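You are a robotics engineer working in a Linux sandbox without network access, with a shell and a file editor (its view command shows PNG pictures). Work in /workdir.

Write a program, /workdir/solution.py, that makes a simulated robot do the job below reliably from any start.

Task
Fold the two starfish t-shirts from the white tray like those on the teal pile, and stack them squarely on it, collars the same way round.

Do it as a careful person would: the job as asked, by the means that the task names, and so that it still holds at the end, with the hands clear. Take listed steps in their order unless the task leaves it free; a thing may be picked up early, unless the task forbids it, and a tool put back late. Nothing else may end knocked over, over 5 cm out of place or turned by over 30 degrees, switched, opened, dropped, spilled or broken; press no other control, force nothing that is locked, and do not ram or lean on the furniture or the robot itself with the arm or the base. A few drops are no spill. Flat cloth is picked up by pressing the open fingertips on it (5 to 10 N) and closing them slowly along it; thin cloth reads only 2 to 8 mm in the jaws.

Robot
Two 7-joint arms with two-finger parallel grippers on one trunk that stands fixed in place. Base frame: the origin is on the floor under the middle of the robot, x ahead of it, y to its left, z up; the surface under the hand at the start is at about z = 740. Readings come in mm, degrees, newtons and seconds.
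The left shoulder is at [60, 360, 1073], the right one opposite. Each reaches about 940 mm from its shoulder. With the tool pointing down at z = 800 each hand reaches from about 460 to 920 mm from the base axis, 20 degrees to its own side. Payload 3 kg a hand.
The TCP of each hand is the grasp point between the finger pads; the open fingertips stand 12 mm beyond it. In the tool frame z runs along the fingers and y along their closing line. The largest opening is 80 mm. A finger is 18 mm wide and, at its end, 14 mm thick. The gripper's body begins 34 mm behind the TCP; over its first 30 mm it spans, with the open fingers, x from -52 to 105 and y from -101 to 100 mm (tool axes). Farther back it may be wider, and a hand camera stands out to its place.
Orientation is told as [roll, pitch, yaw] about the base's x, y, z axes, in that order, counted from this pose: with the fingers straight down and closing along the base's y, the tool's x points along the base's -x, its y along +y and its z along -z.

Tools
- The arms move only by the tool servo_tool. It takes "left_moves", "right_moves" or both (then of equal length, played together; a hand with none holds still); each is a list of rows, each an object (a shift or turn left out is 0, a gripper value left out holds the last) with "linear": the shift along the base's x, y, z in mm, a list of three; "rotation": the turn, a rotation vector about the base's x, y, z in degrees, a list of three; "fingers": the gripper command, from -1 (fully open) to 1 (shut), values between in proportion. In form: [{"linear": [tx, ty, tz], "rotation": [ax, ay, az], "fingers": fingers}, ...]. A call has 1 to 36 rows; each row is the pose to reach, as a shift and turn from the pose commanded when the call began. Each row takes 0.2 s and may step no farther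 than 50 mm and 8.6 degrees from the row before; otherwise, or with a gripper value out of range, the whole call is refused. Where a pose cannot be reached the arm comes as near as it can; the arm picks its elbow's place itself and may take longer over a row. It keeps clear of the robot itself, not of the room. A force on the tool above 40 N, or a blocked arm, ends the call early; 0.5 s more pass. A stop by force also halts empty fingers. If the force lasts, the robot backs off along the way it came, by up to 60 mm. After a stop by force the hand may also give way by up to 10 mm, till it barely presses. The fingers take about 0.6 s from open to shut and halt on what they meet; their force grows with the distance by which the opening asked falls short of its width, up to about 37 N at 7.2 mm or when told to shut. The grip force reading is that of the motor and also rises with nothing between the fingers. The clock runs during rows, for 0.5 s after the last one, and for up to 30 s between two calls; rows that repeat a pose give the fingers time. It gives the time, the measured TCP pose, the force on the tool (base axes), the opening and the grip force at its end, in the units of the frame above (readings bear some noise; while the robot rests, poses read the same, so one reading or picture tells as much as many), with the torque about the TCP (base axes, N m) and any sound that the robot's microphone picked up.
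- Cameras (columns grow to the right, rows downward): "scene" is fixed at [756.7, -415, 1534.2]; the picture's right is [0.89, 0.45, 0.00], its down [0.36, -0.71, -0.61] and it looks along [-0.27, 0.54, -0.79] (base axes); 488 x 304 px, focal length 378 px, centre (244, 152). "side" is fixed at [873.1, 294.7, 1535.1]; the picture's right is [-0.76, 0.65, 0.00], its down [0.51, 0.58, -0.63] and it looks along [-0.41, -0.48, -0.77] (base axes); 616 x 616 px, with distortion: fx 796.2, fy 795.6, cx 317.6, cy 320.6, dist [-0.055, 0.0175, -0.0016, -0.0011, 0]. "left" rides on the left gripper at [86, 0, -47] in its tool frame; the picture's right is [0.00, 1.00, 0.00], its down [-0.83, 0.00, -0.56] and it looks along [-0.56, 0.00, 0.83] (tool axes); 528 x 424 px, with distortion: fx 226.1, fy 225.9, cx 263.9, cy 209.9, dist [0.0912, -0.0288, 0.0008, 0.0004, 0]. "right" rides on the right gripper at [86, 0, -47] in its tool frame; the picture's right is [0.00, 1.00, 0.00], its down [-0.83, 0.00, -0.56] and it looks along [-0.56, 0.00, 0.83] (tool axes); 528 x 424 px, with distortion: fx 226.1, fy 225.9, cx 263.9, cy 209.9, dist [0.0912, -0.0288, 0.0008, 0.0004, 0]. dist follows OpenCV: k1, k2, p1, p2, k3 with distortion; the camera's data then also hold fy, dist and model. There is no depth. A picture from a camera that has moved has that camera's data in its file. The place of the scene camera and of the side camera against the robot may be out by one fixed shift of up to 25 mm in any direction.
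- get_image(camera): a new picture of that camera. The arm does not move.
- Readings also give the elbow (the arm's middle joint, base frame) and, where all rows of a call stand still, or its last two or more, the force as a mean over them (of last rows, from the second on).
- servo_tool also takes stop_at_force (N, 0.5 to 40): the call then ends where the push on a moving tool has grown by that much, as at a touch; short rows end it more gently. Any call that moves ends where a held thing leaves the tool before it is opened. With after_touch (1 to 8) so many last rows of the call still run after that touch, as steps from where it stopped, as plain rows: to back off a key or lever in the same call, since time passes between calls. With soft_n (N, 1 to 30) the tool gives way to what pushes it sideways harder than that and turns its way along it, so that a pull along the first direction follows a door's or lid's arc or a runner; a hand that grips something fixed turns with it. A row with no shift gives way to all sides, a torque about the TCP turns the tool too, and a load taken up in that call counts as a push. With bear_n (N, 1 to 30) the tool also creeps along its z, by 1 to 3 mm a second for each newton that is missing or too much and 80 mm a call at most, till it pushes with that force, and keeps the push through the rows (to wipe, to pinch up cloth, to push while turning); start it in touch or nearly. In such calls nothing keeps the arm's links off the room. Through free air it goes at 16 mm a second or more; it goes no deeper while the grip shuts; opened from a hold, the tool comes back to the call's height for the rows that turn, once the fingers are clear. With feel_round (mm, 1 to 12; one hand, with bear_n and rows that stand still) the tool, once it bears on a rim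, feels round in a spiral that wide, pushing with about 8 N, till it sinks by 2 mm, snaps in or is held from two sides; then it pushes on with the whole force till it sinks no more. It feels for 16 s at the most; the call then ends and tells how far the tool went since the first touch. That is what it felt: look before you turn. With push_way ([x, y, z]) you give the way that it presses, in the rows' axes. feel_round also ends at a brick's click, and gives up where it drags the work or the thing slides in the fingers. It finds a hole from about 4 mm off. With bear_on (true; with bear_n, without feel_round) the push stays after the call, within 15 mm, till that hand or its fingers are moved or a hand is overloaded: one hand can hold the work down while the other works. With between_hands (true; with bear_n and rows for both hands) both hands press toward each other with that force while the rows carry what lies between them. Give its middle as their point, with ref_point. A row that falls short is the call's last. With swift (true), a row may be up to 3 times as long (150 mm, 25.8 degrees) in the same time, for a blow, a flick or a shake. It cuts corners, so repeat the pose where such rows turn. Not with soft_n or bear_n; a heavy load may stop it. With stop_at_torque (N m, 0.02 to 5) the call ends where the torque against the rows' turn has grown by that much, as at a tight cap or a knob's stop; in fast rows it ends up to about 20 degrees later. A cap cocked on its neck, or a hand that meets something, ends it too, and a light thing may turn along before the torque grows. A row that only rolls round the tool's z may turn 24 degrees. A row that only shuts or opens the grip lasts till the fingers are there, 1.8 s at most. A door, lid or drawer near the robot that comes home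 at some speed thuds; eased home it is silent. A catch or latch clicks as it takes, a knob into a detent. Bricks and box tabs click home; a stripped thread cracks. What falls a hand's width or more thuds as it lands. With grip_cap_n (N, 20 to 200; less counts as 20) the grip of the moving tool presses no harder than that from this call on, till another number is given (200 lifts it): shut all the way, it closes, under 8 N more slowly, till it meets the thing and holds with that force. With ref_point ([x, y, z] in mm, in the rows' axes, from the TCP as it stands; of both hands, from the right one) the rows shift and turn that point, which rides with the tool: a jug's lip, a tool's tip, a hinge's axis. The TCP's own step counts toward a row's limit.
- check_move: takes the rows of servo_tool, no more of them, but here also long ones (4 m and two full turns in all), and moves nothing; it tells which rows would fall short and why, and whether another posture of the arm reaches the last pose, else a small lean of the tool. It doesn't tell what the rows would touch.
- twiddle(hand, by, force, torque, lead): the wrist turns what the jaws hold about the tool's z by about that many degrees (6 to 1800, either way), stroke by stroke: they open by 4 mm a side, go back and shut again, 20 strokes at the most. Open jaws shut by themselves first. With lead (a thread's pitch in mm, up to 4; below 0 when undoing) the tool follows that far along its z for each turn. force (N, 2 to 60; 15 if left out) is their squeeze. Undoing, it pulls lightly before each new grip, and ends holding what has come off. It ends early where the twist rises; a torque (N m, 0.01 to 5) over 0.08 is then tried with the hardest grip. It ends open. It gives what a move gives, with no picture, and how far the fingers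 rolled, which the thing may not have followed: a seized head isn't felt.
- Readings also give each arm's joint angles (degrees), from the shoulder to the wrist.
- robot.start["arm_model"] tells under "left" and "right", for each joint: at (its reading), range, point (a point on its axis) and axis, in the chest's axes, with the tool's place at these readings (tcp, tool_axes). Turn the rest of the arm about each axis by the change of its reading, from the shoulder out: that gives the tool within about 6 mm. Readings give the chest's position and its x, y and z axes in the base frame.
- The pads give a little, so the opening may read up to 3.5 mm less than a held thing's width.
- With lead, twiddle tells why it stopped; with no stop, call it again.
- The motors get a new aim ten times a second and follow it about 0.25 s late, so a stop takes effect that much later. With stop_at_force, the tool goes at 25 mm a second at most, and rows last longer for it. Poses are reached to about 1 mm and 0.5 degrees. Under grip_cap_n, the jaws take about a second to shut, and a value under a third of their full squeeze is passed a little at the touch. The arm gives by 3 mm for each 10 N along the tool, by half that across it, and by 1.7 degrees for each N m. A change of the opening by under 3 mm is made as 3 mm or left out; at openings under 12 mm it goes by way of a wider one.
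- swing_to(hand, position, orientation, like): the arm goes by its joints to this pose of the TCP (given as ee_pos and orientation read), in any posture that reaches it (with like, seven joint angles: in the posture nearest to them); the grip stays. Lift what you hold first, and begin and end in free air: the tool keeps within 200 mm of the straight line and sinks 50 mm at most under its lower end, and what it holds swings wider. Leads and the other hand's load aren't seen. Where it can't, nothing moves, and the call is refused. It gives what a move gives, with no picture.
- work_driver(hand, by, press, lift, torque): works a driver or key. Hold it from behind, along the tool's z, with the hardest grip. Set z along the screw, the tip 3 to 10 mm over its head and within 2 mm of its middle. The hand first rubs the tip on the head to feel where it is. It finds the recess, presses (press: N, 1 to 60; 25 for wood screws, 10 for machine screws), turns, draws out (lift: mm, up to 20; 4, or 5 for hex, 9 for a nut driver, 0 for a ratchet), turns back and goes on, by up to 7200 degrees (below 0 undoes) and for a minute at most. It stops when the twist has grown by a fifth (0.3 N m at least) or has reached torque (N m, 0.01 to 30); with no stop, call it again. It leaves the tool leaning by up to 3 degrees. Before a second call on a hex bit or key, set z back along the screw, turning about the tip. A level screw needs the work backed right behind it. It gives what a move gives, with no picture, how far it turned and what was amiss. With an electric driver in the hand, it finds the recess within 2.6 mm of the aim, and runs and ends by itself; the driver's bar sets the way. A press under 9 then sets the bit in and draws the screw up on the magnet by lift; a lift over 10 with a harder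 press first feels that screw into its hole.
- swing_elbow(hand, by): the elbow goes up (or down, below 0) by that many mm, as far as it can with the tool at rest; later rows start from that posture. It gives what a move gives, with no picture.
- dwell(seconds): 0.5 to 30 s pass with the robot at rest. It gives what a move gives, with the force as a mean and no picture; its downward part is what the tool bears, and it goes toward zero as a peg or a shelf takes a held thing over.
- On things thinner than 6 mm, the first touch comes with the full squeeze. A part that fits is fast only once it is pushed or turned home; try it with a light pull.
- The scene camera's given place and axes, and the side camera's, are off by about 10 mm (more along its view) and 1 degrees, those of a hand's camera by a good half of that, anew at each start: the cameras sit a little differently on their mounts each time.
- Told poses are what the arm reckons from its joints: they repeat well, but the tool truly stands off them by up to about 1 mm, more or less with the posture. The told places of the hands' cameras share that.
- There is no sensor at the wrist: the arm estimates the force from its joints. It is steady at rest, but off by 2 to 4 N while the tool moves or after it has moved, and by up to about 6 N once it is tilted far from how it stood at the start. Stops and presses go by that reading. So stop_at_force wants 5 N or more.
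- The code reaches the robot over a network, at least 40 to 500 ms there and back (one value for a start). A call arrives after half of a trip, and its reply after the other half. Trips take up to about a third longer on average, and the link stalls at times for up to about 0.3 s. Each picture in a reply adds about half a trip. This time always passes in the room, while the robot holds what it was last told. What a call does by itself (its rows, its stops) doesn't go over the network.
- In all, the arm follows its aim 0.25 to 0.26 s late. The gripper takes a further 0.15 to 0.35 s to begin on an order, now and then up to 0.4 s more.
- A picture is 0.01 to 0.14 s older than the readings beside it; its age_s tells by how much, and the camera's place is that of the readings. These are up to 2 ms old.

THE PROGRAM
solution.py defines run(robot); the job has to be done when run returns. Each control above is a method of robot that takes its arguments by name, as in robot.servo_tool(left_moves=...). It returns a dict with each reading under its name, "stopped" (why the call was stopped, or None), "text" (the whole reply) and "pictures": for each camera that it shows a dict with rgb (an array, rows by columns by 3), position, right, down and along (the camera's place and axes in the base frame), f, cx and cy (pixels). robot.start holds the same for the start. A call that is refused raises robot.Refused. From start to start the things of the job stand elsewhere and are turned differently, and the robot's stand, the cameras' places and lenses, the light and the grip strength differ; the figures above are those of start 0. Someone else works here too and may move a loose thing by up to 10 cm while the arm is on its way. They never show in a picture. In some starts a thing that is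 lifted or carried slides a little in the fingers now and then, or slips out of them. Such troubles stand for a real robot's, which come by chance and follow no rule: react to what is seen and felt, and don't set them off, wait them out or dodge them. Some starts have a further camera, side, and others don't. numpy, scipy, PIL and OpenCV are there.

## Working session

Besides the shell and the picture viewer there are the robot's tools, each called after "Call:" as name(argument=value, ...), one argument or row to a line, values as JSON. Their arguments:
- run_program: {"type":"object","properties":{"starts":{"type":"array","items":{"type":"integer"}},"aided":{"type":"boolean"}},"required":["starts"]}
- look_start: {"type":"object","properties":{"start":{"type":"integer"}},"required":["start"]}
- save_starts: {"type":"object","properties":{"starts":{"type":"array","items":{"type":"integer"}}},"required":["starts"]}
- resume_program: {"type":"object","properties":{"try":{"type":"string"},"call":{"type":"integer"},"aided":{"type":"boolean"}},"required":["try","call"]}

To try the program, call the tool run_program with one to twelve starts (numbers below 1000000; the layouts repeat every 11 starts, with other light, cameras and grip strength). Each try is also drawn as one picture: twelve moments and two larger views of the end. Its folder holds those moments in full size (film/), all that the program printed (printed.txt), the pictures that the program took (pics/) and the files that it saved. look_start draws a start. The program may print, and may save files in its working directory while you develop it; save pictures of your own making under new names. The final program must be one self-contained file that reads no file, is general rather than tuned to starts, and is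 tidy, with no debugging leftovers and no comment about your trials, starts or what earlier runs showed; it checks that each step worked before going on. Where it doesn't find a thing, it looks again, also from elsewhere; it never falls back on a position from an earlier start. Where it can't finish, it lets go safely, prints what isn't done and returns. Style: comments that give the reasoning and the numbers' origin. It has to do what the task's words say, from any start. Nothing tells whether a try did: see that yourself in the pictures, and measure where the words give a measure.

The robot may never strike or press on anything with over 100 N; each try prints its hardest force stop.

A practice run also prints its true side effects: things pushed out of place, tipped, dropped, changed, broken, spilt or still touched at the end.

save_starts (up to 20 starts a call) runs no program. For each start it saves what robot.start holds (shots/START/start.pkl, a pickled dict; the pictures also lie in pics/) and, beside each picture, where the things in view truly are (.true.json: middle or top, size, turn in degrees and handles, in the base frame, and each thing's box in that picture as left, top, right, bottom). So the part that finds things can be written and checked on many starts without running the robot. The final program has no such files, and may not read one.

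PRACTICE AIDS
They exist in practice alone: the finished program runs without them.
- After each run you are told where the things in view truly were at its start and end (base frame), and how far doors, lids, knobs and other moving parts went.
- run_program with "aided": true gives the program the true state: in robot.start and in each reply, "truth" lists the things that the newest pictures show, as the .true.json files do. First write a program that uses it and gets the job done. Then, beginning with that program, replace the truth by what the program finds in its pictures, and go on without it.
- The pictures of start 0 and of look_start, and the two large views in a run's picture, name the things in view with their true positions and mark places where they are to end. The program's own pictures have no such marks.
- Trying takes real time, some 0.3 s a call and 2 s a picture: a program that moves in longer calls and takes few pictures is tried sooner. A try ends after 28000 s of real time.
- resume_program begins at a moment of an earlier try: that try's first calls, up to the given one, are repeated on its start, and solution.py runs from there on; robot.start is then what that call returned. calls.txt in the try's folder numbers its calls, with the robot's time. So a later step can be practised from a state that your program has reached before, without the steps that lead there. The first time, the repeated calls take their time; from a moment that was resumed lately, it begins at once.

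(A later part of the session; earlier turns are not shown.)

View /workdir/tmp/a.png

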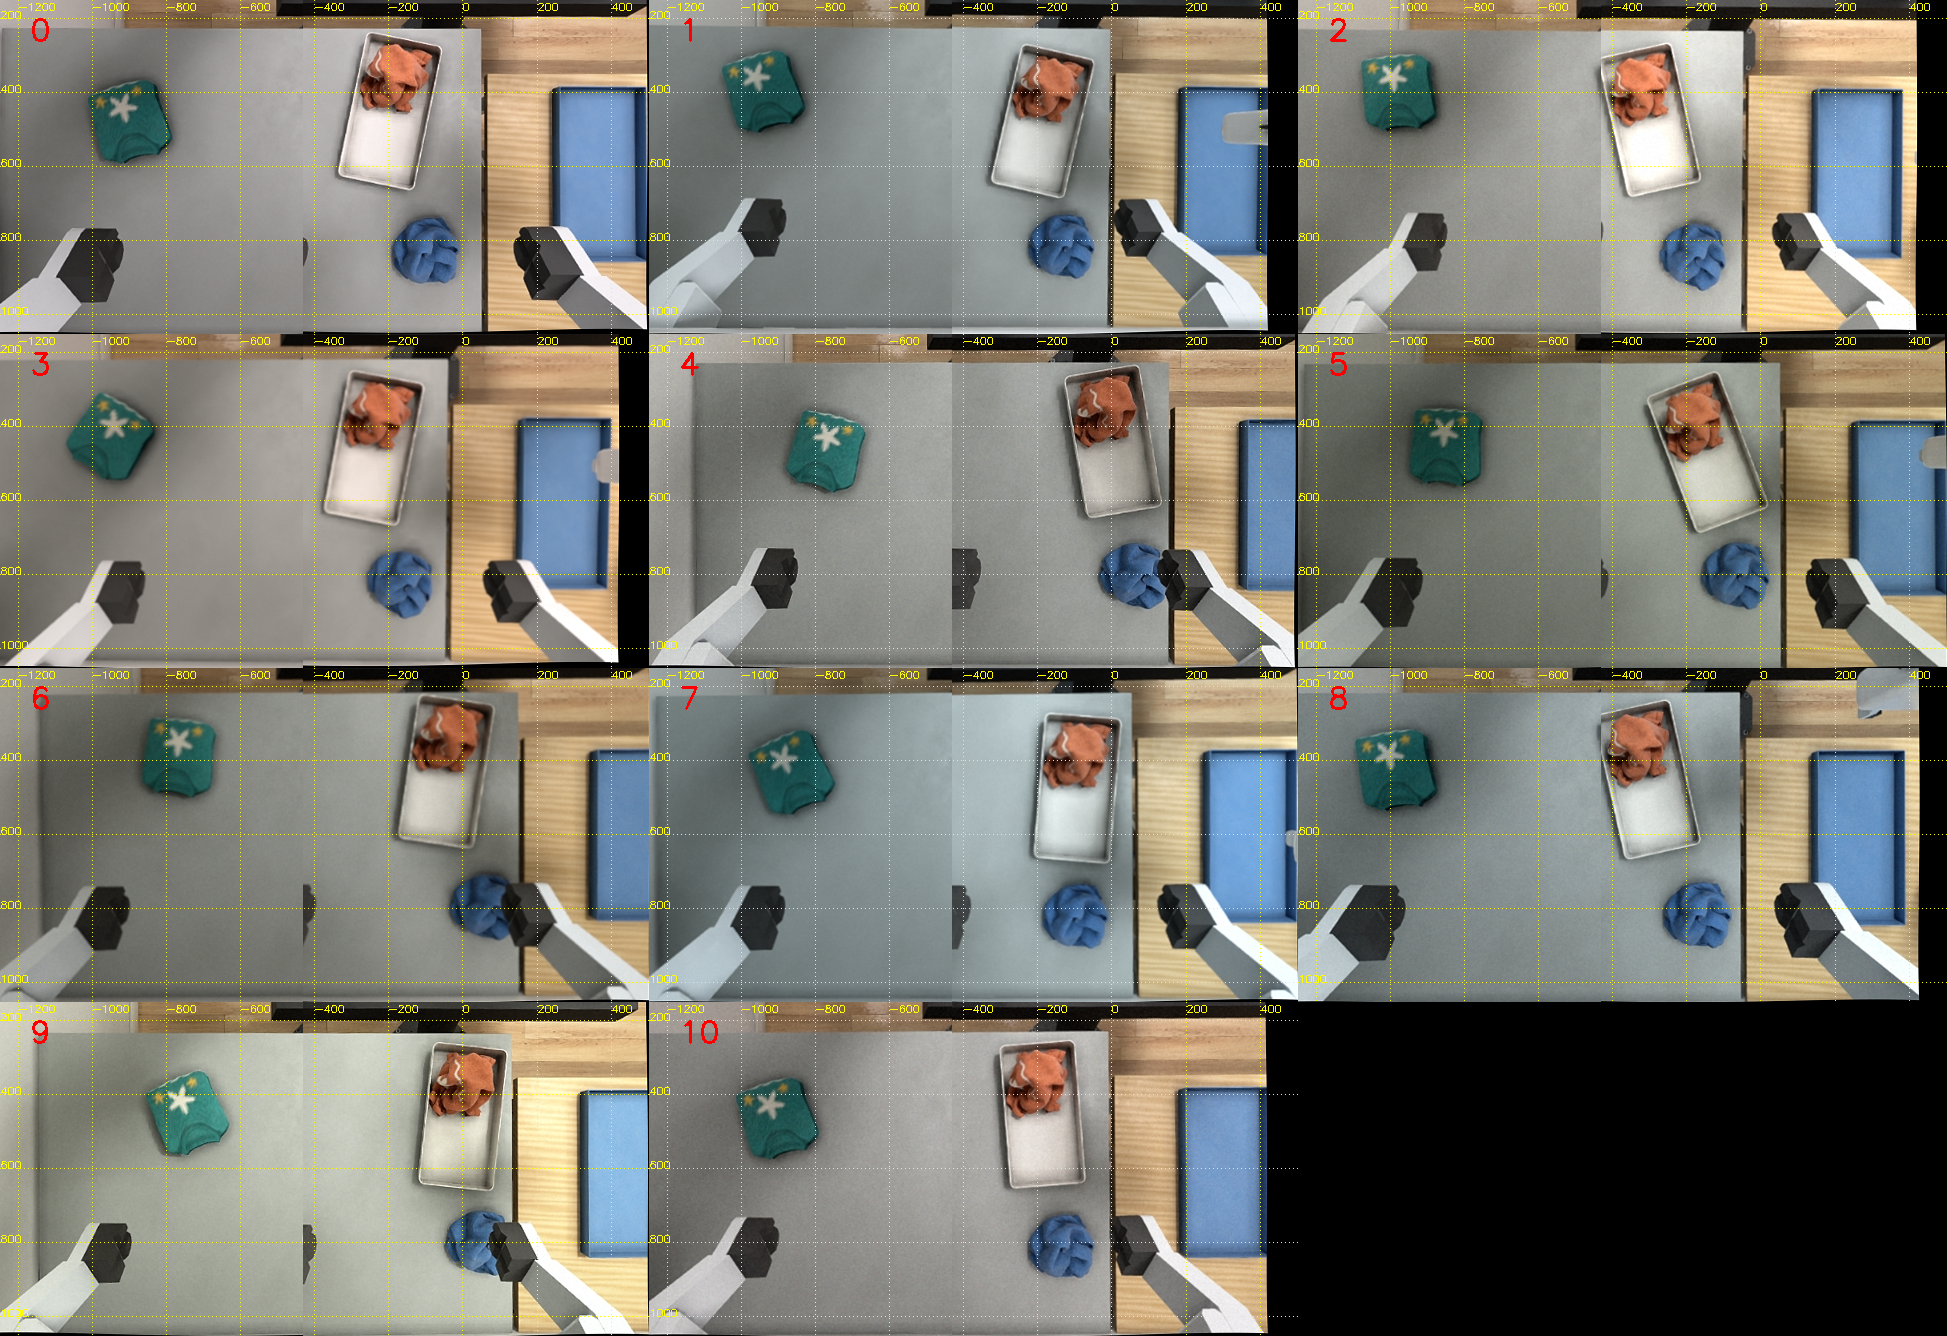

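Call:
run_program(
  starts=[0,1,2,4,5,9],
  aided=true,
)

```text
start 0: the program ran to its end; ended at 103 s after 43 calls; force stops 0; side effects: none; picture: runs/006_start0/film.png
truly, at the start (base frame, mm): orange t-shirt middle [366.0, -182.0, 780.0], its own corners (two of the hem, then the upper outer ends) [[451.0, -178.0, 751.0], [374.0, -150.0, 746.0], [308.0, -102.0, 747.0], [383.0, -265.0, 751.0]], the middle of its top edge [281.0, -203.0, 755.0], 19% lying open; blue t-shirt middle [805.0, -101.0, 770.0], its own corners (two of the hem, then the upper outer ends) [[844.0, -67.0, 742.0], [849.0, -128.0, 741.0], [840.0, -174.0, 741.0], [767.0, -81.0, 741.0]], the middle of its top edge [834.0, -152.0, 768.0], 20% lying open; t-shirt tray middle [452.0, -193.0, 762.0], turned -102.0 degrees; blue gift tray middle [608.0, 340.0, 755.0], turned -90.0 degrees
truly, at the end (base frame, mm): orange t-shirt middle [811.0, -518.0, 776.0], its own corners (two of the hem, then the upper outer ends) [[830.0, -608.0, 750.0], [849.0, -526.0, 746.0], [882.0, -443.0, 748.0], [732.0, -552.0, 750.0]], the middle of its top edge [778.0, -440.0, 754.0], 20% lying open; blue t-shirt middle [638.0, -194.0, 750.0], its own corners (two of the hem, then the upper outer ends) [[658.0, 4.0, 751.0], [656.0, -20.0, 741.0], [573.0, -285.0, 742.0], [479.0, -207.0, 748.0]], the middle of its top edge [650.0, -361.0, 744.0], 48% lying open; blue gift tray middle [608.0, 340.0, 755.0], turned -90.0 degrees
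.1] err=71 F=[-0.4, 1.5, 1.0] gap=44.6 
     >> ['left hand out of reach, approached as far as the arm can: row 4 (row 4: the arm would meet the other arm; short by 20.0 mm and 3.0 degrees)']
down       n=4 t=77.4 dt=4.3 real=4 | l [484.0, -97.1, 900.4] err=176 F=[0.6, -1.0, 0.6] gap=44.9 | r [582.5, -258.6, 870.9] err=110 F=[0.4, 0.8, -0.6] gap=44.6 
     >> ['left hand out of reach, approached as far as the arm can: row 1 (row 1: the arm would meet the other arm; short by 43.0 mm and 5.0 degrees)']
close      n=11 t=80.6 dt=3.2 real=4 | l [483.6, -97.3, 881.8] err=19 F=[-0.3, -0.8, 0.0] gap=0.0 | r [581.3, -258.6, 851.3] err=20 F=[0.1, 0.7, -0.2] gap=0.0 
up         n=9 t=83.9 dt=3.3 real=3 | l [599.3, -9.7, 1200.0] err=1 F=[-0.7, 0.3, -0.4] gap=0.0 | r [600.2, -350.3, 1199.6] err=1 F=[-0.6, 0.9, 1.3] gap=0.0 
stretch    n=16 t=91.1 dt=7.2 real=8 | l [600.2, 150.1, 1199.9] err=0 F=[-0.8, 0.6, 1.2] gap=0.0 | r [599.8, -510.0, 1200.2] err=0 F=[-0.8, 0.5, -0.1] gap=0.0 
   T orange t-shirt [790.0, -521.0, 776.0] [[814.0, -609.0, 750.0], [827.0, -526.0, 746.0], [856.0, -443.0, 748.0], [713.0, -559.0, 751.0]] [753.0, -444.0, 754.0] 0.2 851.0
   T blue t-shirt [638.0, -194.0, 750.0] [[658.0, 4.0, 751.0], [656.0, -20.0, 741.0], [573.0, -285.0, 742.0], [479.0, -207.0, 748.0]] [650.0, -361.0, 744.0] 0.48 776.0
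   T orange t-shirt [790.0, -521.0, 776.0] [[814.0, -609.0, 750.0], [827.0, -526.0, 746.0], [856.0, -443.0, 748.0], [713.0, -559.0, 751.0]] [753.0, -444.0, 754.0] 0.2 851.0
   T blue t-shirt [638.0, -194.0, 750.0] [[658.0, 4.0, 751.0], [656.0, -20.0, 741.0], [573.0, -285.0, 742.0], [479.0, -207.0, 748.0]] [650.0, -361.0, 744.0] 0.48 776.0
span 660.1
lay        n=22 t=97.7 dt=6.6 real=18 | l [700.9, 141.5, 770.0] err=1 F=[-0.5, -0.2, 0.4] gap=0.0 | r [700.0, -502.1, 769.7] err=0 F=[-2.0, 1.6, 0.3] gap=0.0 
let go     n=7 t=100.5 dt=2.8 real=12 | l [700.8, 141.3, 869.4] err=1 F=[-2.1, -0.9, -0.3] gap=39.9 | r [699.9, -503.2, 869.3] err=1 F=[0.2, -0.2, 0.0] gap=39.9 
look       n=5 t=102.3 dt=1.8 real=2 | l [449.4, 250.4, 1100.9] err=1 F=[-0.1, 1.8, 1.1] gap=79.9 | r [580.9, -177.3, 1186.0] err=3 F=[-1.6, 1.7, 0.5] gap=79.9 
   T orange t-shirt [811.0, -518.0, 776.0] [[830.0, -608.0, 750.0], [849.0, -526.0, 746.0], [882.0, -443.0, 748.0], [732.0, -552.0, 750.0]] [778.0, -440.0, 754.0] 0.2 849.0
   T blue t-shirt [638.0, -194.0, 750.0] [[658.0, 4.0, 751.0], [656.0, -20.0, 741.0], [573.0, -285.0, 742.0], [479.0, -207.0, 748.0]] [650.0, -361.0, 744.0] 0.48 776.0

start 1: the program ran to its end; ended at 94 s after 44 calls; force stops 0; side effects: none; picture: runs/006_start1/film.png
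truly, at the start (base frame, mm): orange t-shirt middle [398.0, -178.0, 780.0], its own corners (two of the hem, then the upper outer ends) [[483.0, -175.0, 751.0], [407.0, -145.0, 746.0], [341.0, -97.0, 747.0], [414.0, -261.0, 751.0]], the middle of its top edge [312.0, -197.0, 755.0], 19% lying open; blue t-shirt middle [809.0, -132.0, 770.0], its own corners (two of the hem, then the upper outer ends) [[854.0, -106.0, 742.0], [847.0, -167.0, 741.0], [830.0, -210.0, 741.0], [775.0, -105.0, 741.0]], the middle of its top edge [828.0, -188.0, 768.0], 20% lying open; t-shirt tray middle [484.0, -190.0, 762.0], turned -102.0 degrees; blue gift tray middle [608.0, 290.0, 755.0], turned -90.0 degrees
truly, at the end (base frame, mm): orange t-shirt middle [790.0, -571.0, 777.0], its own corners (two of the hem, then the upper outer ends) [[813.0, -657.0, 750.0], [826.0, -576.0, 746.0], [856.0, -494.0, 748.0], [713.0, -608.0, 750.0]], the middle of its top edge [753.0, -494.0, 754.0], 19% lying open; blue t-shirt middle [595.0, -560.0, 759.0], its own corners (two of the hem, then the upper outer ends) [[465.0, -571.0, 751.0], [510.0, -563.0, 742.0], [542.0, -598.0, 741.0], [518.0, -477.0, 742.0]], the middle of its top edge [626.0, -620.0, 763.0], 27% lying open; blue gift tray middle [608.0, 290.0, 755.0], turned -90.0 degrees
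rt by 37.0 mm and 8.0 degrees)']
stretch    n=36 t=86.8 dt=1.1 real=2 | l [530.6, -394.1, 984.8] err=346 F=[-0.7, -2.1, 5.0] gap=0.0 | r [562.3, -557.3, 970.8] err=146 F=[0.2, -1.2, -0.6] gap=0.0 
     >> ['left hand out of reach, approached as far as the arm can: row 2 (row 2: joint 5, 7 at its end (1 is at the shoulder); short by 11.0 mm and 1.0 degrees)']
stretch    n=20 t=88.4 dt=1.6 real=2 | l [531.1, -378.2, 992.3] err=526 F=[-1.1, -4.7, 5.6] gap=0.0 | r [564.9, -557.7, 983.3] err=220 F=[0.4, 0.1, -1.4] gap=0.0 
     >> ['left hand out of reach, approached as far as the arm can: row 3 (row 3: joint 5, 7 at its end (1 is at the shoulder); short by 12.0 mm and 1.0 degrees)']
   T orange t-shirt [790.0, -571.0, 777.0] [[813.0, -657.0, 750.0], [826.0, -576.0, 746.0], [856.0, -494.0, 748.0], [713.0, -608.0, 750.0]] [753.0, -494.0, 754.0] 0.19 853.0
   T blue t-shirt [595.0, -560.0, 759.0] [[465.0, -571.0, 751.0], [510.0, -563.0, 742.0], [542.0, -598.0, 741.0], [518.0, -477.0, 742.0]] [626.0, -620.0, 763.0] 0.27 791.0
   T t-shirt tray [800.0, -660.0, 762.0] -180.0
   T orange t-shirt [790.0, -571.0, 777.0] [[813.0, -657.0, 750.0], [826.0, -576.0, 746.0], [856.0, -494.0, 748.0], [713.0, -608.0, 750.0]] [753.0, -494.0, 754.0] 0.19 853.0
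   T blue t-shirt [595.0, -560.0, 759.0] [[465.0, -571.0, 751.0], [510.0, -563.0, 742.0], [542.0, -598.0, 741.0], [518.0, -477.0, 742.0]] [626.0, -620.0, 763.0] 0.27 791.0
   T t-shirt tray [800.0, -660.0, 762.0] -180.0
span 179.50000000000006
lay        n=26 t=89.4 dt=1.0 real=3 | l [523.8, -373.0, 998.1] err=365 F=[-0.9, -1.8, 5.5] gap=0.0 | r [540.7, -535.5, 1000.8] err=359 F=[1.2, -1.0, -1.0] gap=0.0 
     >> ['left hand out of reach, approached as far as the arm can: row 1 (row 1: joint 5, 7 at its end (1 is at the shoulder); short by 23.0 mm and 6.0 degrees)']
let go     n=7 t=91.8 dt=2.4 real=2 | l [523.6, -373.1, 1097.2] err=1 F=[-0.3, -1.9, 6.1] gap=39.9 | r [540.4, -535.3, 1100.7] err=0 F=[0.6, -0.9, -0.9] gap=39.9 
look       n=7 t=94.1 dt=2.3 real=3 | l [449.3, 251.0, 1099.9] err=1 F=[0.3, -0.1, 0.0] gap=80.1 | r [581.9, -227.9, 1184.4] err=2 F=[-0.4, -0.3, -1.3] gap=80.1 
   T orange t-shirt [790.0, -571.0, 777.0] [[813.0, -657.0, 750.0], [826.0, -576.0, 746.0], [856.0, -494.0, 748.0], [713.0, -608.0, 750.0]] [753.0, -494.0, 754.0] 0.19 853.0
   T blue t-shirt [595.0, -560.0, 759.0] [[465.0, -571.0, 751.0], [510.0, -563.0, 742.0], [542.0, -598.0, 741.0], [518.0, -477.0, 742.0]] [626.0, -620.0, 763.0] 0.27 791.0

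start 2: the program ran to its end; ended at 112 s after 43 calls; force stops 0; side effects: tee tray was pushed out of place; picture: runs/006_start2/film.png
truly, at the start (base frame, mm): orange t-shirt middle [392.0, -329.0, 780.0], its own corners (two of the hem, then the upper outer ends) [[467.0, -290.0, 751.0], [385.0, -296.0, 746.0], [305.0, -280.0, 747.0], [441.0, -397.0, 751.0]], the middle of its top edge [322.0, -383.0, 755.0], 19% lying open; blue t-shirt middle [827.0, -184.0, 770.0], its own corners (two of the hem, then the upper outer ends) [[877.0, -168.0, 742.0], [857.0, -226.0, 741.0], [830.0, -265.0, 741.0], [800.0, -150.0, 741.0]], the middle of its top edge [833.0, -243.0, 768.0], 20% lying open; t-shirt tray middle [474.0, -303.0, 762.0], turned -77.0 degrees; blue gift tray middle [608.0, 240.0, 755.0], turned -90.0 degrees
truly, at the end (base frame, mm): orange t-shirt middle [829.0, -627.0, 778.0], its own corners (two of the hem, then the upper outer ends) [[844.0, -715.0, 750.0], [865.0, -633.0, 746.0], [902.0, -555.0, 746.0], [747.0, -656.0, 751.0]], the middle of its top edge [797.0, -545.0, 755.0], 20% lying open; blue t-shirt middle [611.0, -593.0, 756.0], its own corners (two of the hem, then the upper outer ends) [[491.0, -518.0, 768.0], [512.0, -598.0, 742.0], [603.0, -577.0, 741.0], [497.0, -642.0, 749.0]], the middle of its top edge [671.0, -595.0, 741.0], 32% lying open; blue gift tray middle [608.0, 240.0, 755.0], turned -90.0 degrees
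; short by 97.0 mm and 11.0 degrees)']
down       n=6 t=87.2 dt=1.1 real=2 | l [559.5, -403.1, 897.0] err=231 F=[1.4, -0.7, -1.6] gap=44.9 | r [489.2, -588.9, 859.3] err=103 F=[-0.9, 1.5, 1.0] gap=44.5 
     >> ['left hand out of reach, approached as far as the arm can: row 1 (row 1: the arm is stretched; short by 38.0 mm and 4.0 degrees)']
close      n=11 t=88.3 dt=1.1 real=1 | l [559.6, -403.0, 896.9] err=0 F=[1.1, -0.7, -1.7] gap=44.9 | r [489.1, -588.9, 857.2] err=2 F=[-1.2, 0.7, 1.1] gap=44.5 
     >> ['left hand out of reach, approached as far as the arm can: row 1 (row 1: the arm is stretched; short by 0.0 mm and 0.0 degrees)']
up         n=13 t=92.5 dt=4.2 real=4 | l [600.0, -112.3, 1199.9] err=2 F=[0.3, 0.0, -0.9] gap=44.9 | r [599.7, -449.6, 1199.9] err=1 F=[0.1, 0.5, -0.3] gap=44.5 
stretch    n=17 t=100.5 dt=8.0 real=8 | l [600.2, 51.7, 1199.4] err=2 F=[0.3, -1.1, -2.0] gap=44.9 | r [600.1, -610.5, 1200.2] err=1 F=[-0.3, 1.8, 0.0] gap=44.5 
   T orange t-shirt [794.0, -624.0, 780.0] [[816.0, -707.0, 750.0], [828.0, -625.0, 746.0], [860.0, -549.0, 746.0], [716.0, -658.0, 751.0]] [756.0, -544.0, 755.0] 0.19 860.0
   T blue t-shirt [591.0, -588.0, 760.0] [[487.0, -510.0, 753.0], [510.0, -599.0, 742.0], [592.0, -573.0, 741.0], [466.0, -626.0, 748.0]] [659.0, -597.0, 741.0] 0.28 801.0
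   T orange t-shirt [794.0, -624.0, 780.0] [[816.0, -707.0, 750.0], [828.0, -625.0, 746.0], [860.0, -549.0, 746.0], [716.0, -658.0, 751.0]] [756.0, -544.0, 755.0] 0.19 860.0
   T blue t-shirt [591.0, -588.0, 760.0] [[487.0, -510.0, 753.0], [510.0, -599.0, 742.0], [592.0, -573.0, 741.0], [466.0, -626.0, 748.0]] [659.0, -597.0, 741.0] 0.28 801.0
span 662.2
lay        n=22 t=107.0 dt=6.5 real=17 | l [699.3, 43.4, 769.7] err=1 F=[0.4, -0.8, -1.1] gap=44.9 | r [700.2, -603.1, 769.8] err=0 F=[-1.6, 1.5, 0.6] gap=44.5 
let go     n=7 t=109.7 dt=2.7 real=26 | l [700.0, 43.3, 870.0] err=1 F=[0.8, -0.5, -2.1] gap=40.1 | r [699.8, -602.6, 869.9] err=1 F=[0.5, 1.7, -1.4] gap=38.8 
look       n=5 t=111.5 dt=1.8 real=6 | l [450.7, 248.5, 1099.2] err=2 F=[1.9, -0.9, -2.1] gap=79.9 | r [583.5, -282.0, 1182.9] err=3 F=[-0.6, -0.3, -0.3] gap=79.9 
   T orange t-shirt [829.0, -627.0, 778.0] [[844.0, -715.0, 750.0], [865.0, -633.0, 746.0], [902.0, -555.0, 746.0], [747.0, -656.0, 751.0]] [797.0, -545.0, 755.0] 0.2 857.0
   T blue t-shirt [611.0, -593.0, 756.0] [[491.0, -518.0, 768.0], [512.0, -598.0, 742.0], [603.0, -577.0, 741.0], [497.0, -642.0, 749.0]] [671.0, -595.0, 741.0] 0.32 786.0

start 4: the program ran to its end; ended at 116 s after 43 calls; force stops 2, the hardest at 61 N; side effects: none; picture: runs/006_start4/film.png
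truly, at the start (base frame, mm): orange t-shirt middle [363.0, -37.0, 780.0], its own corners (two of the hem, then the upper outer ends) [[440.0, -4.0, 751.0], [359.0, -4.0, 746.0], [280.0, 16.0, 747.0], [409.0, -109.0, 751.0]], the middle of its top edge [290.0, -88.0, 755.0], 19% lying open; blue t-shirt middle [791.0, 49.0, 770.0], its own corners (two of the hem, then the upper outer ends) [[839.0, 67.0, 742.0], [823.0, 8.0, 741.0], [799.0, -32.0, 741.0], [762.0, 81.0, 741.0]], the middle of its top edge [800.0, -9.0, 768.0], 20% lying open; blue gift tray middle [608.0, 440.0, 755.0], turned -90.0 degrees; t-shirt tray middle [447.0, -17.0, 762.0], turned -80.0 degrees
truly, at the end (base frame, mm): orange t-shirt middle [830.0, -422.0, 778.0], its own corners (two of the hem, then the upper outer ends) [[844.0, -509.0, 750.0], [865.0, -429.0, 746.0], [904.0, -353.0, 747.0], [750.0, -450.0, 750.0]], the middle of its top edge [800.0, -341.0, 754.0], 19% lying open; blue t-shirt middle [645.0, -392.0, 762.0], its own corners (two of the hem, then the upper outer ends) [[546.0, -395.0, 743.0], [555.0, -452.0, 743.0], [629.0, -413.0, 743.0], [557.0, -331.0, 775.0]], the middle of its top edge [682.0, -423.0, 742.0], 20% lying open; blue gift tray middle [608.0, 440.0, 755.0], turned -90.0 degrees
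   >> ['left hand out of reach, approached as far as the arm can: row 1 (row 1: the arm would meet the other arm; short by 24.0 mm and 3.0 degrees)', 'stops so far: 2, the hardest at 61 N']
close      n=11 t=93.6 dt=3.4 real=4 | l [496.7, -265.5, 854.1] err=19 F=[-1.7, 1.4, 1.6] gap=0.0 | r [602.0, -376.3, 836.2] err=22 F=[0.7, -0.9, -1.0] gap=0.0 
     >> ['stops so far: 2, the hardest at 61 N']
up         n=13 t=97.0 dt=3.4 real=4 | l [599.6, 69.3, 1200.2] err=1 F=[-0.3, -0.8, -0.6] gap=0.0 | r [599.5, -270.1, 1199.9] err=1 F=[0.2, -1.8, -1.0] gap=0.0 
     >> ['stops so far: 2, the hardest at 61 N']
stretch    n=17 t=104.4 dt=7.4 real=8 | l [600.4, 230.7, 1199.9] err=1 F=[-0.6, -0.8, -0.8] gap=0.0 | r [600.0, -429.1, 1200.3] err=1 F=[0.2, 0.3, -0.6] gap=0.0 
     >> ['stops so far: 2, the hardest at 61 N']
   T orange t-shirt [794.0, -423.0, 780.0] [[814.0, -506.0, 751.0], [827.0, -425.0, 746.0], [861.0, -349.0, 747.0], [715.0, -457.0, 751.0]] [756.0, -343.0, 755.0] 0.19 860.0
   T blue t-shirt [604.0, -404.0, 765.0] [[525.0, -398.0, 742.0], [528.0, -458.0, 742.0], [607.0, -425.0, 741.0], [488.0, -350.0, 758.0]] [647.0, -427.0, 742.0] 0.18 807.0
   T orange t-shirt [794.0, -423.0, 780.0] [[814.0, -506.0, 751.0], [827.0, -425.0, 746.0], [861.0, -349.0, 747.0], [715.0, -457.0, 751.0]] [756.0, -343.0, 755.0] 0.19 860.0
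   T blue t-shirt [604.0, -404.0, 765.0] [[525.0, -398.0, 742.0], [528.0, -458.0, 742.0], [607.0, -425.0, 741.0], [488.0, -350.0, 758.0]] [647.0, -427.0, 742.0] 0.18 807.0
span 659.8
lay        n=22 t=110.7 dt=6.3 real=15 | l [699.1, 221.4, 769.6] err=1 F=[-2.4, -0.2, -1.0] gap=0.0 | r [699.5, -421.4, 771.2] err=1 F=[-1.8, 0.0, 3.3] gap=0.0 
     >> ['stops so far: 2, the hardest at 61 N']
let go     n=7 t=113.4 dt=2.7 real=33 | l [699.3, 221.8, 869.4] err=0 F=[0.0, -0.2, -1.4] gap=39.9 | r [699.7, -422.0, 869.3] err=2 F=[0.9, 0.1, 0.3] gap=39.9 
     >> ['stops so far: 2, the hardest at 61 N']
look       n=6 t=115.5 dt=2.1 real=6 | l [450.3, 249.5, 1100.2] err=1 F=[1.2, -0.3, -0.6] gap=79.9 | r [582.3, -100.1, 1184.4] err=0 F=[-0.7, 0.1, -1.9] gap=79.9 
     >> ['stops so far: 2, the hardest at 61 N']
   T orange t-shirt [830.0, -422.0, 778.0] [[844.0, -509.0, 750.0], [865.0, -429.0, 746.0], [904.0, -353.0, 747.0], [750.0, -450.0, 750.0]] [800.0, -341.0, 754.0] 0.19 854.0
   T blue t-shirt [645.0, -392.0, 762.0] [[546.0, -395.0, 743.0], [555.0, -452.0, 743.0], [629.0, -413.0, 743.0], [557.0, -331.0, 775.0]] [682.0, -423.0, 742.0] 0.2 799.0

start 5: the program ran to its end; ended at 114 s after 43 calls; force stops 0; side effects: none; picture: runs/006_start5/film.png
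truly, at the start (base frame, mm): orange t-shirt middle [391.0, -185.0, 780.0], its own corners (two of the hem, then the upper outer ends) [[460.0, -137.0, 751.0], [380.0, -153.0, 746.0], [299.0, -148.0, 746.0], [449.0, -246.0, 751.0]], the middle of its top edge [329.0, -248.0, 755.0], 19% lying open; blue t-shirt middle [780.0, -72.0, 770.0], its own corners (two of the hem, then the upper outer ends) [[827.0, -49.0, 742.0], [815.0, -109.0, 741.0], [794.0, -151.0, 741.0], [749.0, -42.0, 741.0]], the middle of its top edge [794.0, -129.0, 768.0], 20% lying open; blue gift tray middle [608.0, 340.0, 755.0], turned -90.0 degrees; t-shirt tray middle [469.0, -148.0, 762.0], turned -69.0 degrees
truly, at the end (base frame, mm): orange t-shirt middle [814.0, -520.0, 779.0], its own corners (two of the hem, then the upper outer ends) [[832.0, -606.0, 750.0], [850.0, -525.0, 746.0], [885.0, -448.0, 747.0], [734.0, -551.0, 751.0]], the middle of its top edge [781.0, -439.0, 755.0], 19% lying open; blue t-shirt middle [631.0, -202.0, 748.0], its own corners (two of the hem, then the upper outer ends) [[623.0, 6.0, 747.0], [628.0, -27.0, 741.0], [554.0, -309.0, 741.0], [466.0, -250.0, 749.0]], the middle of its top edge [659.0, -382.0, 750.0], 52% lying open; blue gift tray middle [608.0, 340.0, 755.0], turned -90.0 degrees
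1 F=[-0.1, 1.8, 1.1] gap=45.0 
     >> ['left hand out of reach, approached as far as the arm can: row 5 (row 5: the arm would meet the other arm; short by 63.0 mm and 8.0 degrees)']
down       n=7 t=87.2 dt=2.9 real=3 | l [471.8, -112.4, 906.3] err=205 F=[-0.5, 0.1, -0.2] gap=44.9 | r [565.5, -280.9, 871.3] err=121 F=[-1.7, 2.7, -1.0] gap=45.0 
     >> ['left hand out of reach, approached as far as the arm can: row 1 (row 1: the arm would meet the other arm; short by 33.0 mm and 3.0 degrees)']
close      n=8 t=89.8 dt=2.6 real=2 | l [471.9, -112.3, 906.3] err=0 F=[-0.5, 0.1, -0.2] gap=0.0 | r [565.4, -281.2, 870.8] err=1 F=[-1.4, 2.2, -1.3] gap=0.0 
up         n=9 t=93.1 dt=3.3 real=3 | l [599.0, -11.7, 1200.3] err=2 F=[-2.1, 1.5, -0.2] gap=0.0 | r [599.8, -349.9, 1200.1] err=0 F=[-0.7, 2.8, 0.7] gap=0.0 
stretch    n=17 t=101.1 dt=8.0 real=7 | l [601.2, 150.9, 1200.0] err=2 F=[-0.8, -1.5, 0.7] gap=0.0 | r [599.9, -510.0, 1199.9] err=0 F=[-1.0, 4.3, -0.6] gap=0.0 
   T orange t-shirt [793.0, -523.0, 780.0] [[814.0, -605.0, 751.0], [827.0, -524.0, 746.0], [860.0, -449.0, 747.0], [714.0, -557.0, 751.0]] [755.0, -443.0, 755.0] 0.19 860.0
   T blue t-shirt [631.0, -202.0, 748.0] [[623.0, 6.0, 747.0], [628.0, -27.0, 741.0], [554.0, -309.0, 741.0], [466.0, -250.0, 749.0]] [659.0, -382.0, 750.0] 0.52 770.0
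   T orange t-shirt [793.0, -523.0, 780.0] [[814.0, -605.0, 751.0], [827.0, -524.0, 746.0], [860.0, -449.0, 747.0], [714.0, -557.0, 751.0]] [755.0, -443.0, 755.0] 0.19 860.0
   T blue t-shirt [631.0, -202.0, 748.0] [[623.0, 6.0, 747.0], [628.0, -27.0, 741.0], [554.0, -309.0, 741.0], [466.0, -250.0, 749.0]] [659.0, -382.0, 750.0] 0.52 770.0
span 660.9
lay        n=22 t=107.7 dt=6.6 real=12 | l [700.4, 141.5, 770.9] err=1 F=[-1.2, -0.7, -2.6] gap=0.0 | r [699.7, -503.8, 769.6] err=1 F=[-2.0, 1.5, -0.6] gap=0.0 
let go     n=7 t=111.2 dt=3.5 real=14 | l [699.9, 141.8, 869.3] err=2 F=[-1.8, 0.1, -1.6] gap=40.0 | r [700.0, -502.3, 869.2] err=2 F=[-1.0, 3.1, 0.7] gap=40.0 
look       n=5 t=113.8 dt=2.6 real=2 | l [450.4, 249.2, 1100.0] err=1 F=[1.0, 0.7, 0.3] gap=80.0 | r [583.1, -181.3, 1184.3] err=2 F=[-1.2, 1.2, 1.0] gap=80.0 
   T orange t-shirt [814.0, -520.0, 779.0] [[832.0, -606.0, 750.0], [850.0, -525.0, 746.0], [885.0, -448.0, 747.0], [734.0, -551.0, 751.0]] [781.0, -439.0, 755.0] 0.19 857.0
   T blue t-shirt [631.0, -202.0, 748.0] [[623.0, 6.0, 747.0], [628.0, -27.0, 741.0], [554.0, -309.0, 741.0], [466.0, -250.0, 749.0]] [659.0, -382.0, 750.0] 0.52 770.0

start 9: the program ran to its end; ended at 125 s after 43 calls; force stops 4, the hardest at 50 N; side effects: none; picture: runs/006_start9/film.png
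truly, at the start (base frame, mm): orange t-shirt middle [373.0, 3.0, 780.0], its own corners (two of the hem, then the upper outer ends) [[457.0, 14.0, 751.0], [378.0, 36.0, 746.0], [307.0, 77.0, 747.0], [398.0, -78.0, 751.0]], the middle of its top edge [289.0, -26.0, 755.0], 19% lying open; blue t-shirt middle [786.0, 53.0, 770.0], its own corners (two of the hem, then the upper outer ends) [[834.0, 73.0, 742.0], [820.0, 13.0, 741.0], [798.0, -27.0, 741.0], [756.0, 83.0, 741.0]], the middle of its top edge [798.0, -5.0, 768.0], 20% lying open; t-shirt tray middle [460.0, 0.0, 762.0], turned -96.0 degrees; blue gift tray middle [608.0, 440.0, 755.0], turned -90.0 degrees
truly, at the end (base frame, mm): orange t-shirt middle [814.0, -419.0, 776.0], its own corners (two of the hem, then the upper outer ends) [[834.0, -508.0, 750.0], [852.0, -427.0, 746.0], [886.0, -345.0, 748.0], [736.0, -452.0, 750.0]], the middle of its top edge [782.0, -340.0, 754.0], 20% lying open; blue t-shirt middle [618.0, -408.0, 761.0], its own corners (two of the hem, then the upper outer ends) [[477.0, -383.0, 742.0], [493.0, -455.0, 742.0], [604.0, -415.0, 741.0], [540.0, -427.0, 788.0]], the middle of its top edge [696.0, -446.0, 742.0], 25% lying open; blue gift tray middle [608.0, 440.0, 755.0], turned -90.0 degrees
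 the arm was blocked (hand on the other arm); the commanded pose is now the measured one']
up         n=15 t=102.4 dt=5.0 real=5 | l [600.3, 69.1, 1198.1] err=2 F=[-1.4, 0.9, 0.5] gap=14.9 | r [599.3, -270.0, 1199.8] err=1 F=[0.5, 0.6, -0.1] gap=14.9 
     >> ['the left forearm leant on something, up to 17 N', 'hardest press of base, trunk or arm so far: 79 N', 'stops so far: 5, the hardest at 50 N']
stretch    n=17 t=110.7 dt=8.3 real=8 | l [599.4, 231.0, 1200.4] err=1 F=[1.2, 0.6, 1.0] gap=14.9 | r [600.9, -429.9, 1199.4] err=1 F=[0.8, 0.7, -0.9] gap=14.9 
     >> ['hardest press of base, trunk or arm so far: 79 N', 'stops so far: 5, the hardest at 50 N']
   T orange t-shirt [790.0, -419.0, 777.0] [[814.0, -506.0, 750.0], [827.0, -424.0, 746.0], [857.0, -342.0, 748.0], [714.0, -456.0, 750.0]] [754.0, -342.0, 754.0] 0.2 852.0
   T blue t-shirt [588.0, -406.0, 765.0] [[470.0, -406.0, 742.0], [490.0, -456.0, 742.0], [591.0, -412.0, 741.0], [476.0, -409.0, 771.0]] [674.0, -448.0, 742.0] 0.21 813.0
   T orange t-shirt [790.0, -419.0, 777.0] [[814.0, -506.0, 750.0], [827.0, -424.0, 746.0], [857.0, -342.0, 748.0], [714.0, -456.0, 750.0]] [754.0, -342.0, 754.0] 0.2 852.0
   T blue t-shirt [588.0, -406.0, 765.0] [[470.0, -406.0, 742.0], [490.0, -456.0, 742.0], [591.0, -412.0, 741.0], [476.0, -409.0, 771.0]] [674.0, -448.0, 742.0] 0.21 813.0
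span 660.9
lay        n=22 t=118.5 dt=7.8 real=22 | l [700.4, 221.2, 770.5] err=1 F=[-1.7, -0.1, 0.8] gap=14.9 | r [699.4, -422.4, 771.7] err=2 F=[-0.6, -0.2, 2.9] gap=14.9 
     >> ['hardest press of base, trunk or arm so far: 79 N', 'stops so far: 5, the hardest at 50 N']
let go     n=7 t=121.4 dt=2.9 real=30 | l [700.3, 220.8, 870.6] err=0 F=[-0.7, 1.5, 1.4] gap=39.9 | r [699.6, -423.2, 869.9] err=2 F=[1.4, 0.6, -1.2] gap=39.9 
     >> ['hardest press of base, trunk or arm so far: 79 N', 'stops so far: 5, the hardest at 50 N']
look       n=5 t=124.4 dt=3.0 real=4 | l [451.1, 251.0, 1099.3] err=2 F=[0.3, -0.6, -0.6] gap=79.9 | r [583.1, -101.0, 1184.4] err=1 F=[1.2, -0.3, 0.8] gap=79.9 
     >> ['hardest press of base, trunk or arm so far: 79 N', 'stops so far: 5, the hardest at 50 N']
   T orange t-shirt [814.0, -419.0, 776.0] [[834.0, -508.0, 750.0], [852.0, -427.0, 746.0], [886.0, -345.0, 748.0], [736.0, -452.0, 750.0]] [782.0, -340.0, 754.0] 0.2 849.0
   T blue t-shirt [618.0, -408.0, 761.0] [[477.0, -383.0, 742.0], [493.0, -455.0, 742.0], [604.0, -415.0, 741.0], [540.0, -427.0, 788.0]] [696.0, -446.0, 742.0] 0.25 803.0
```

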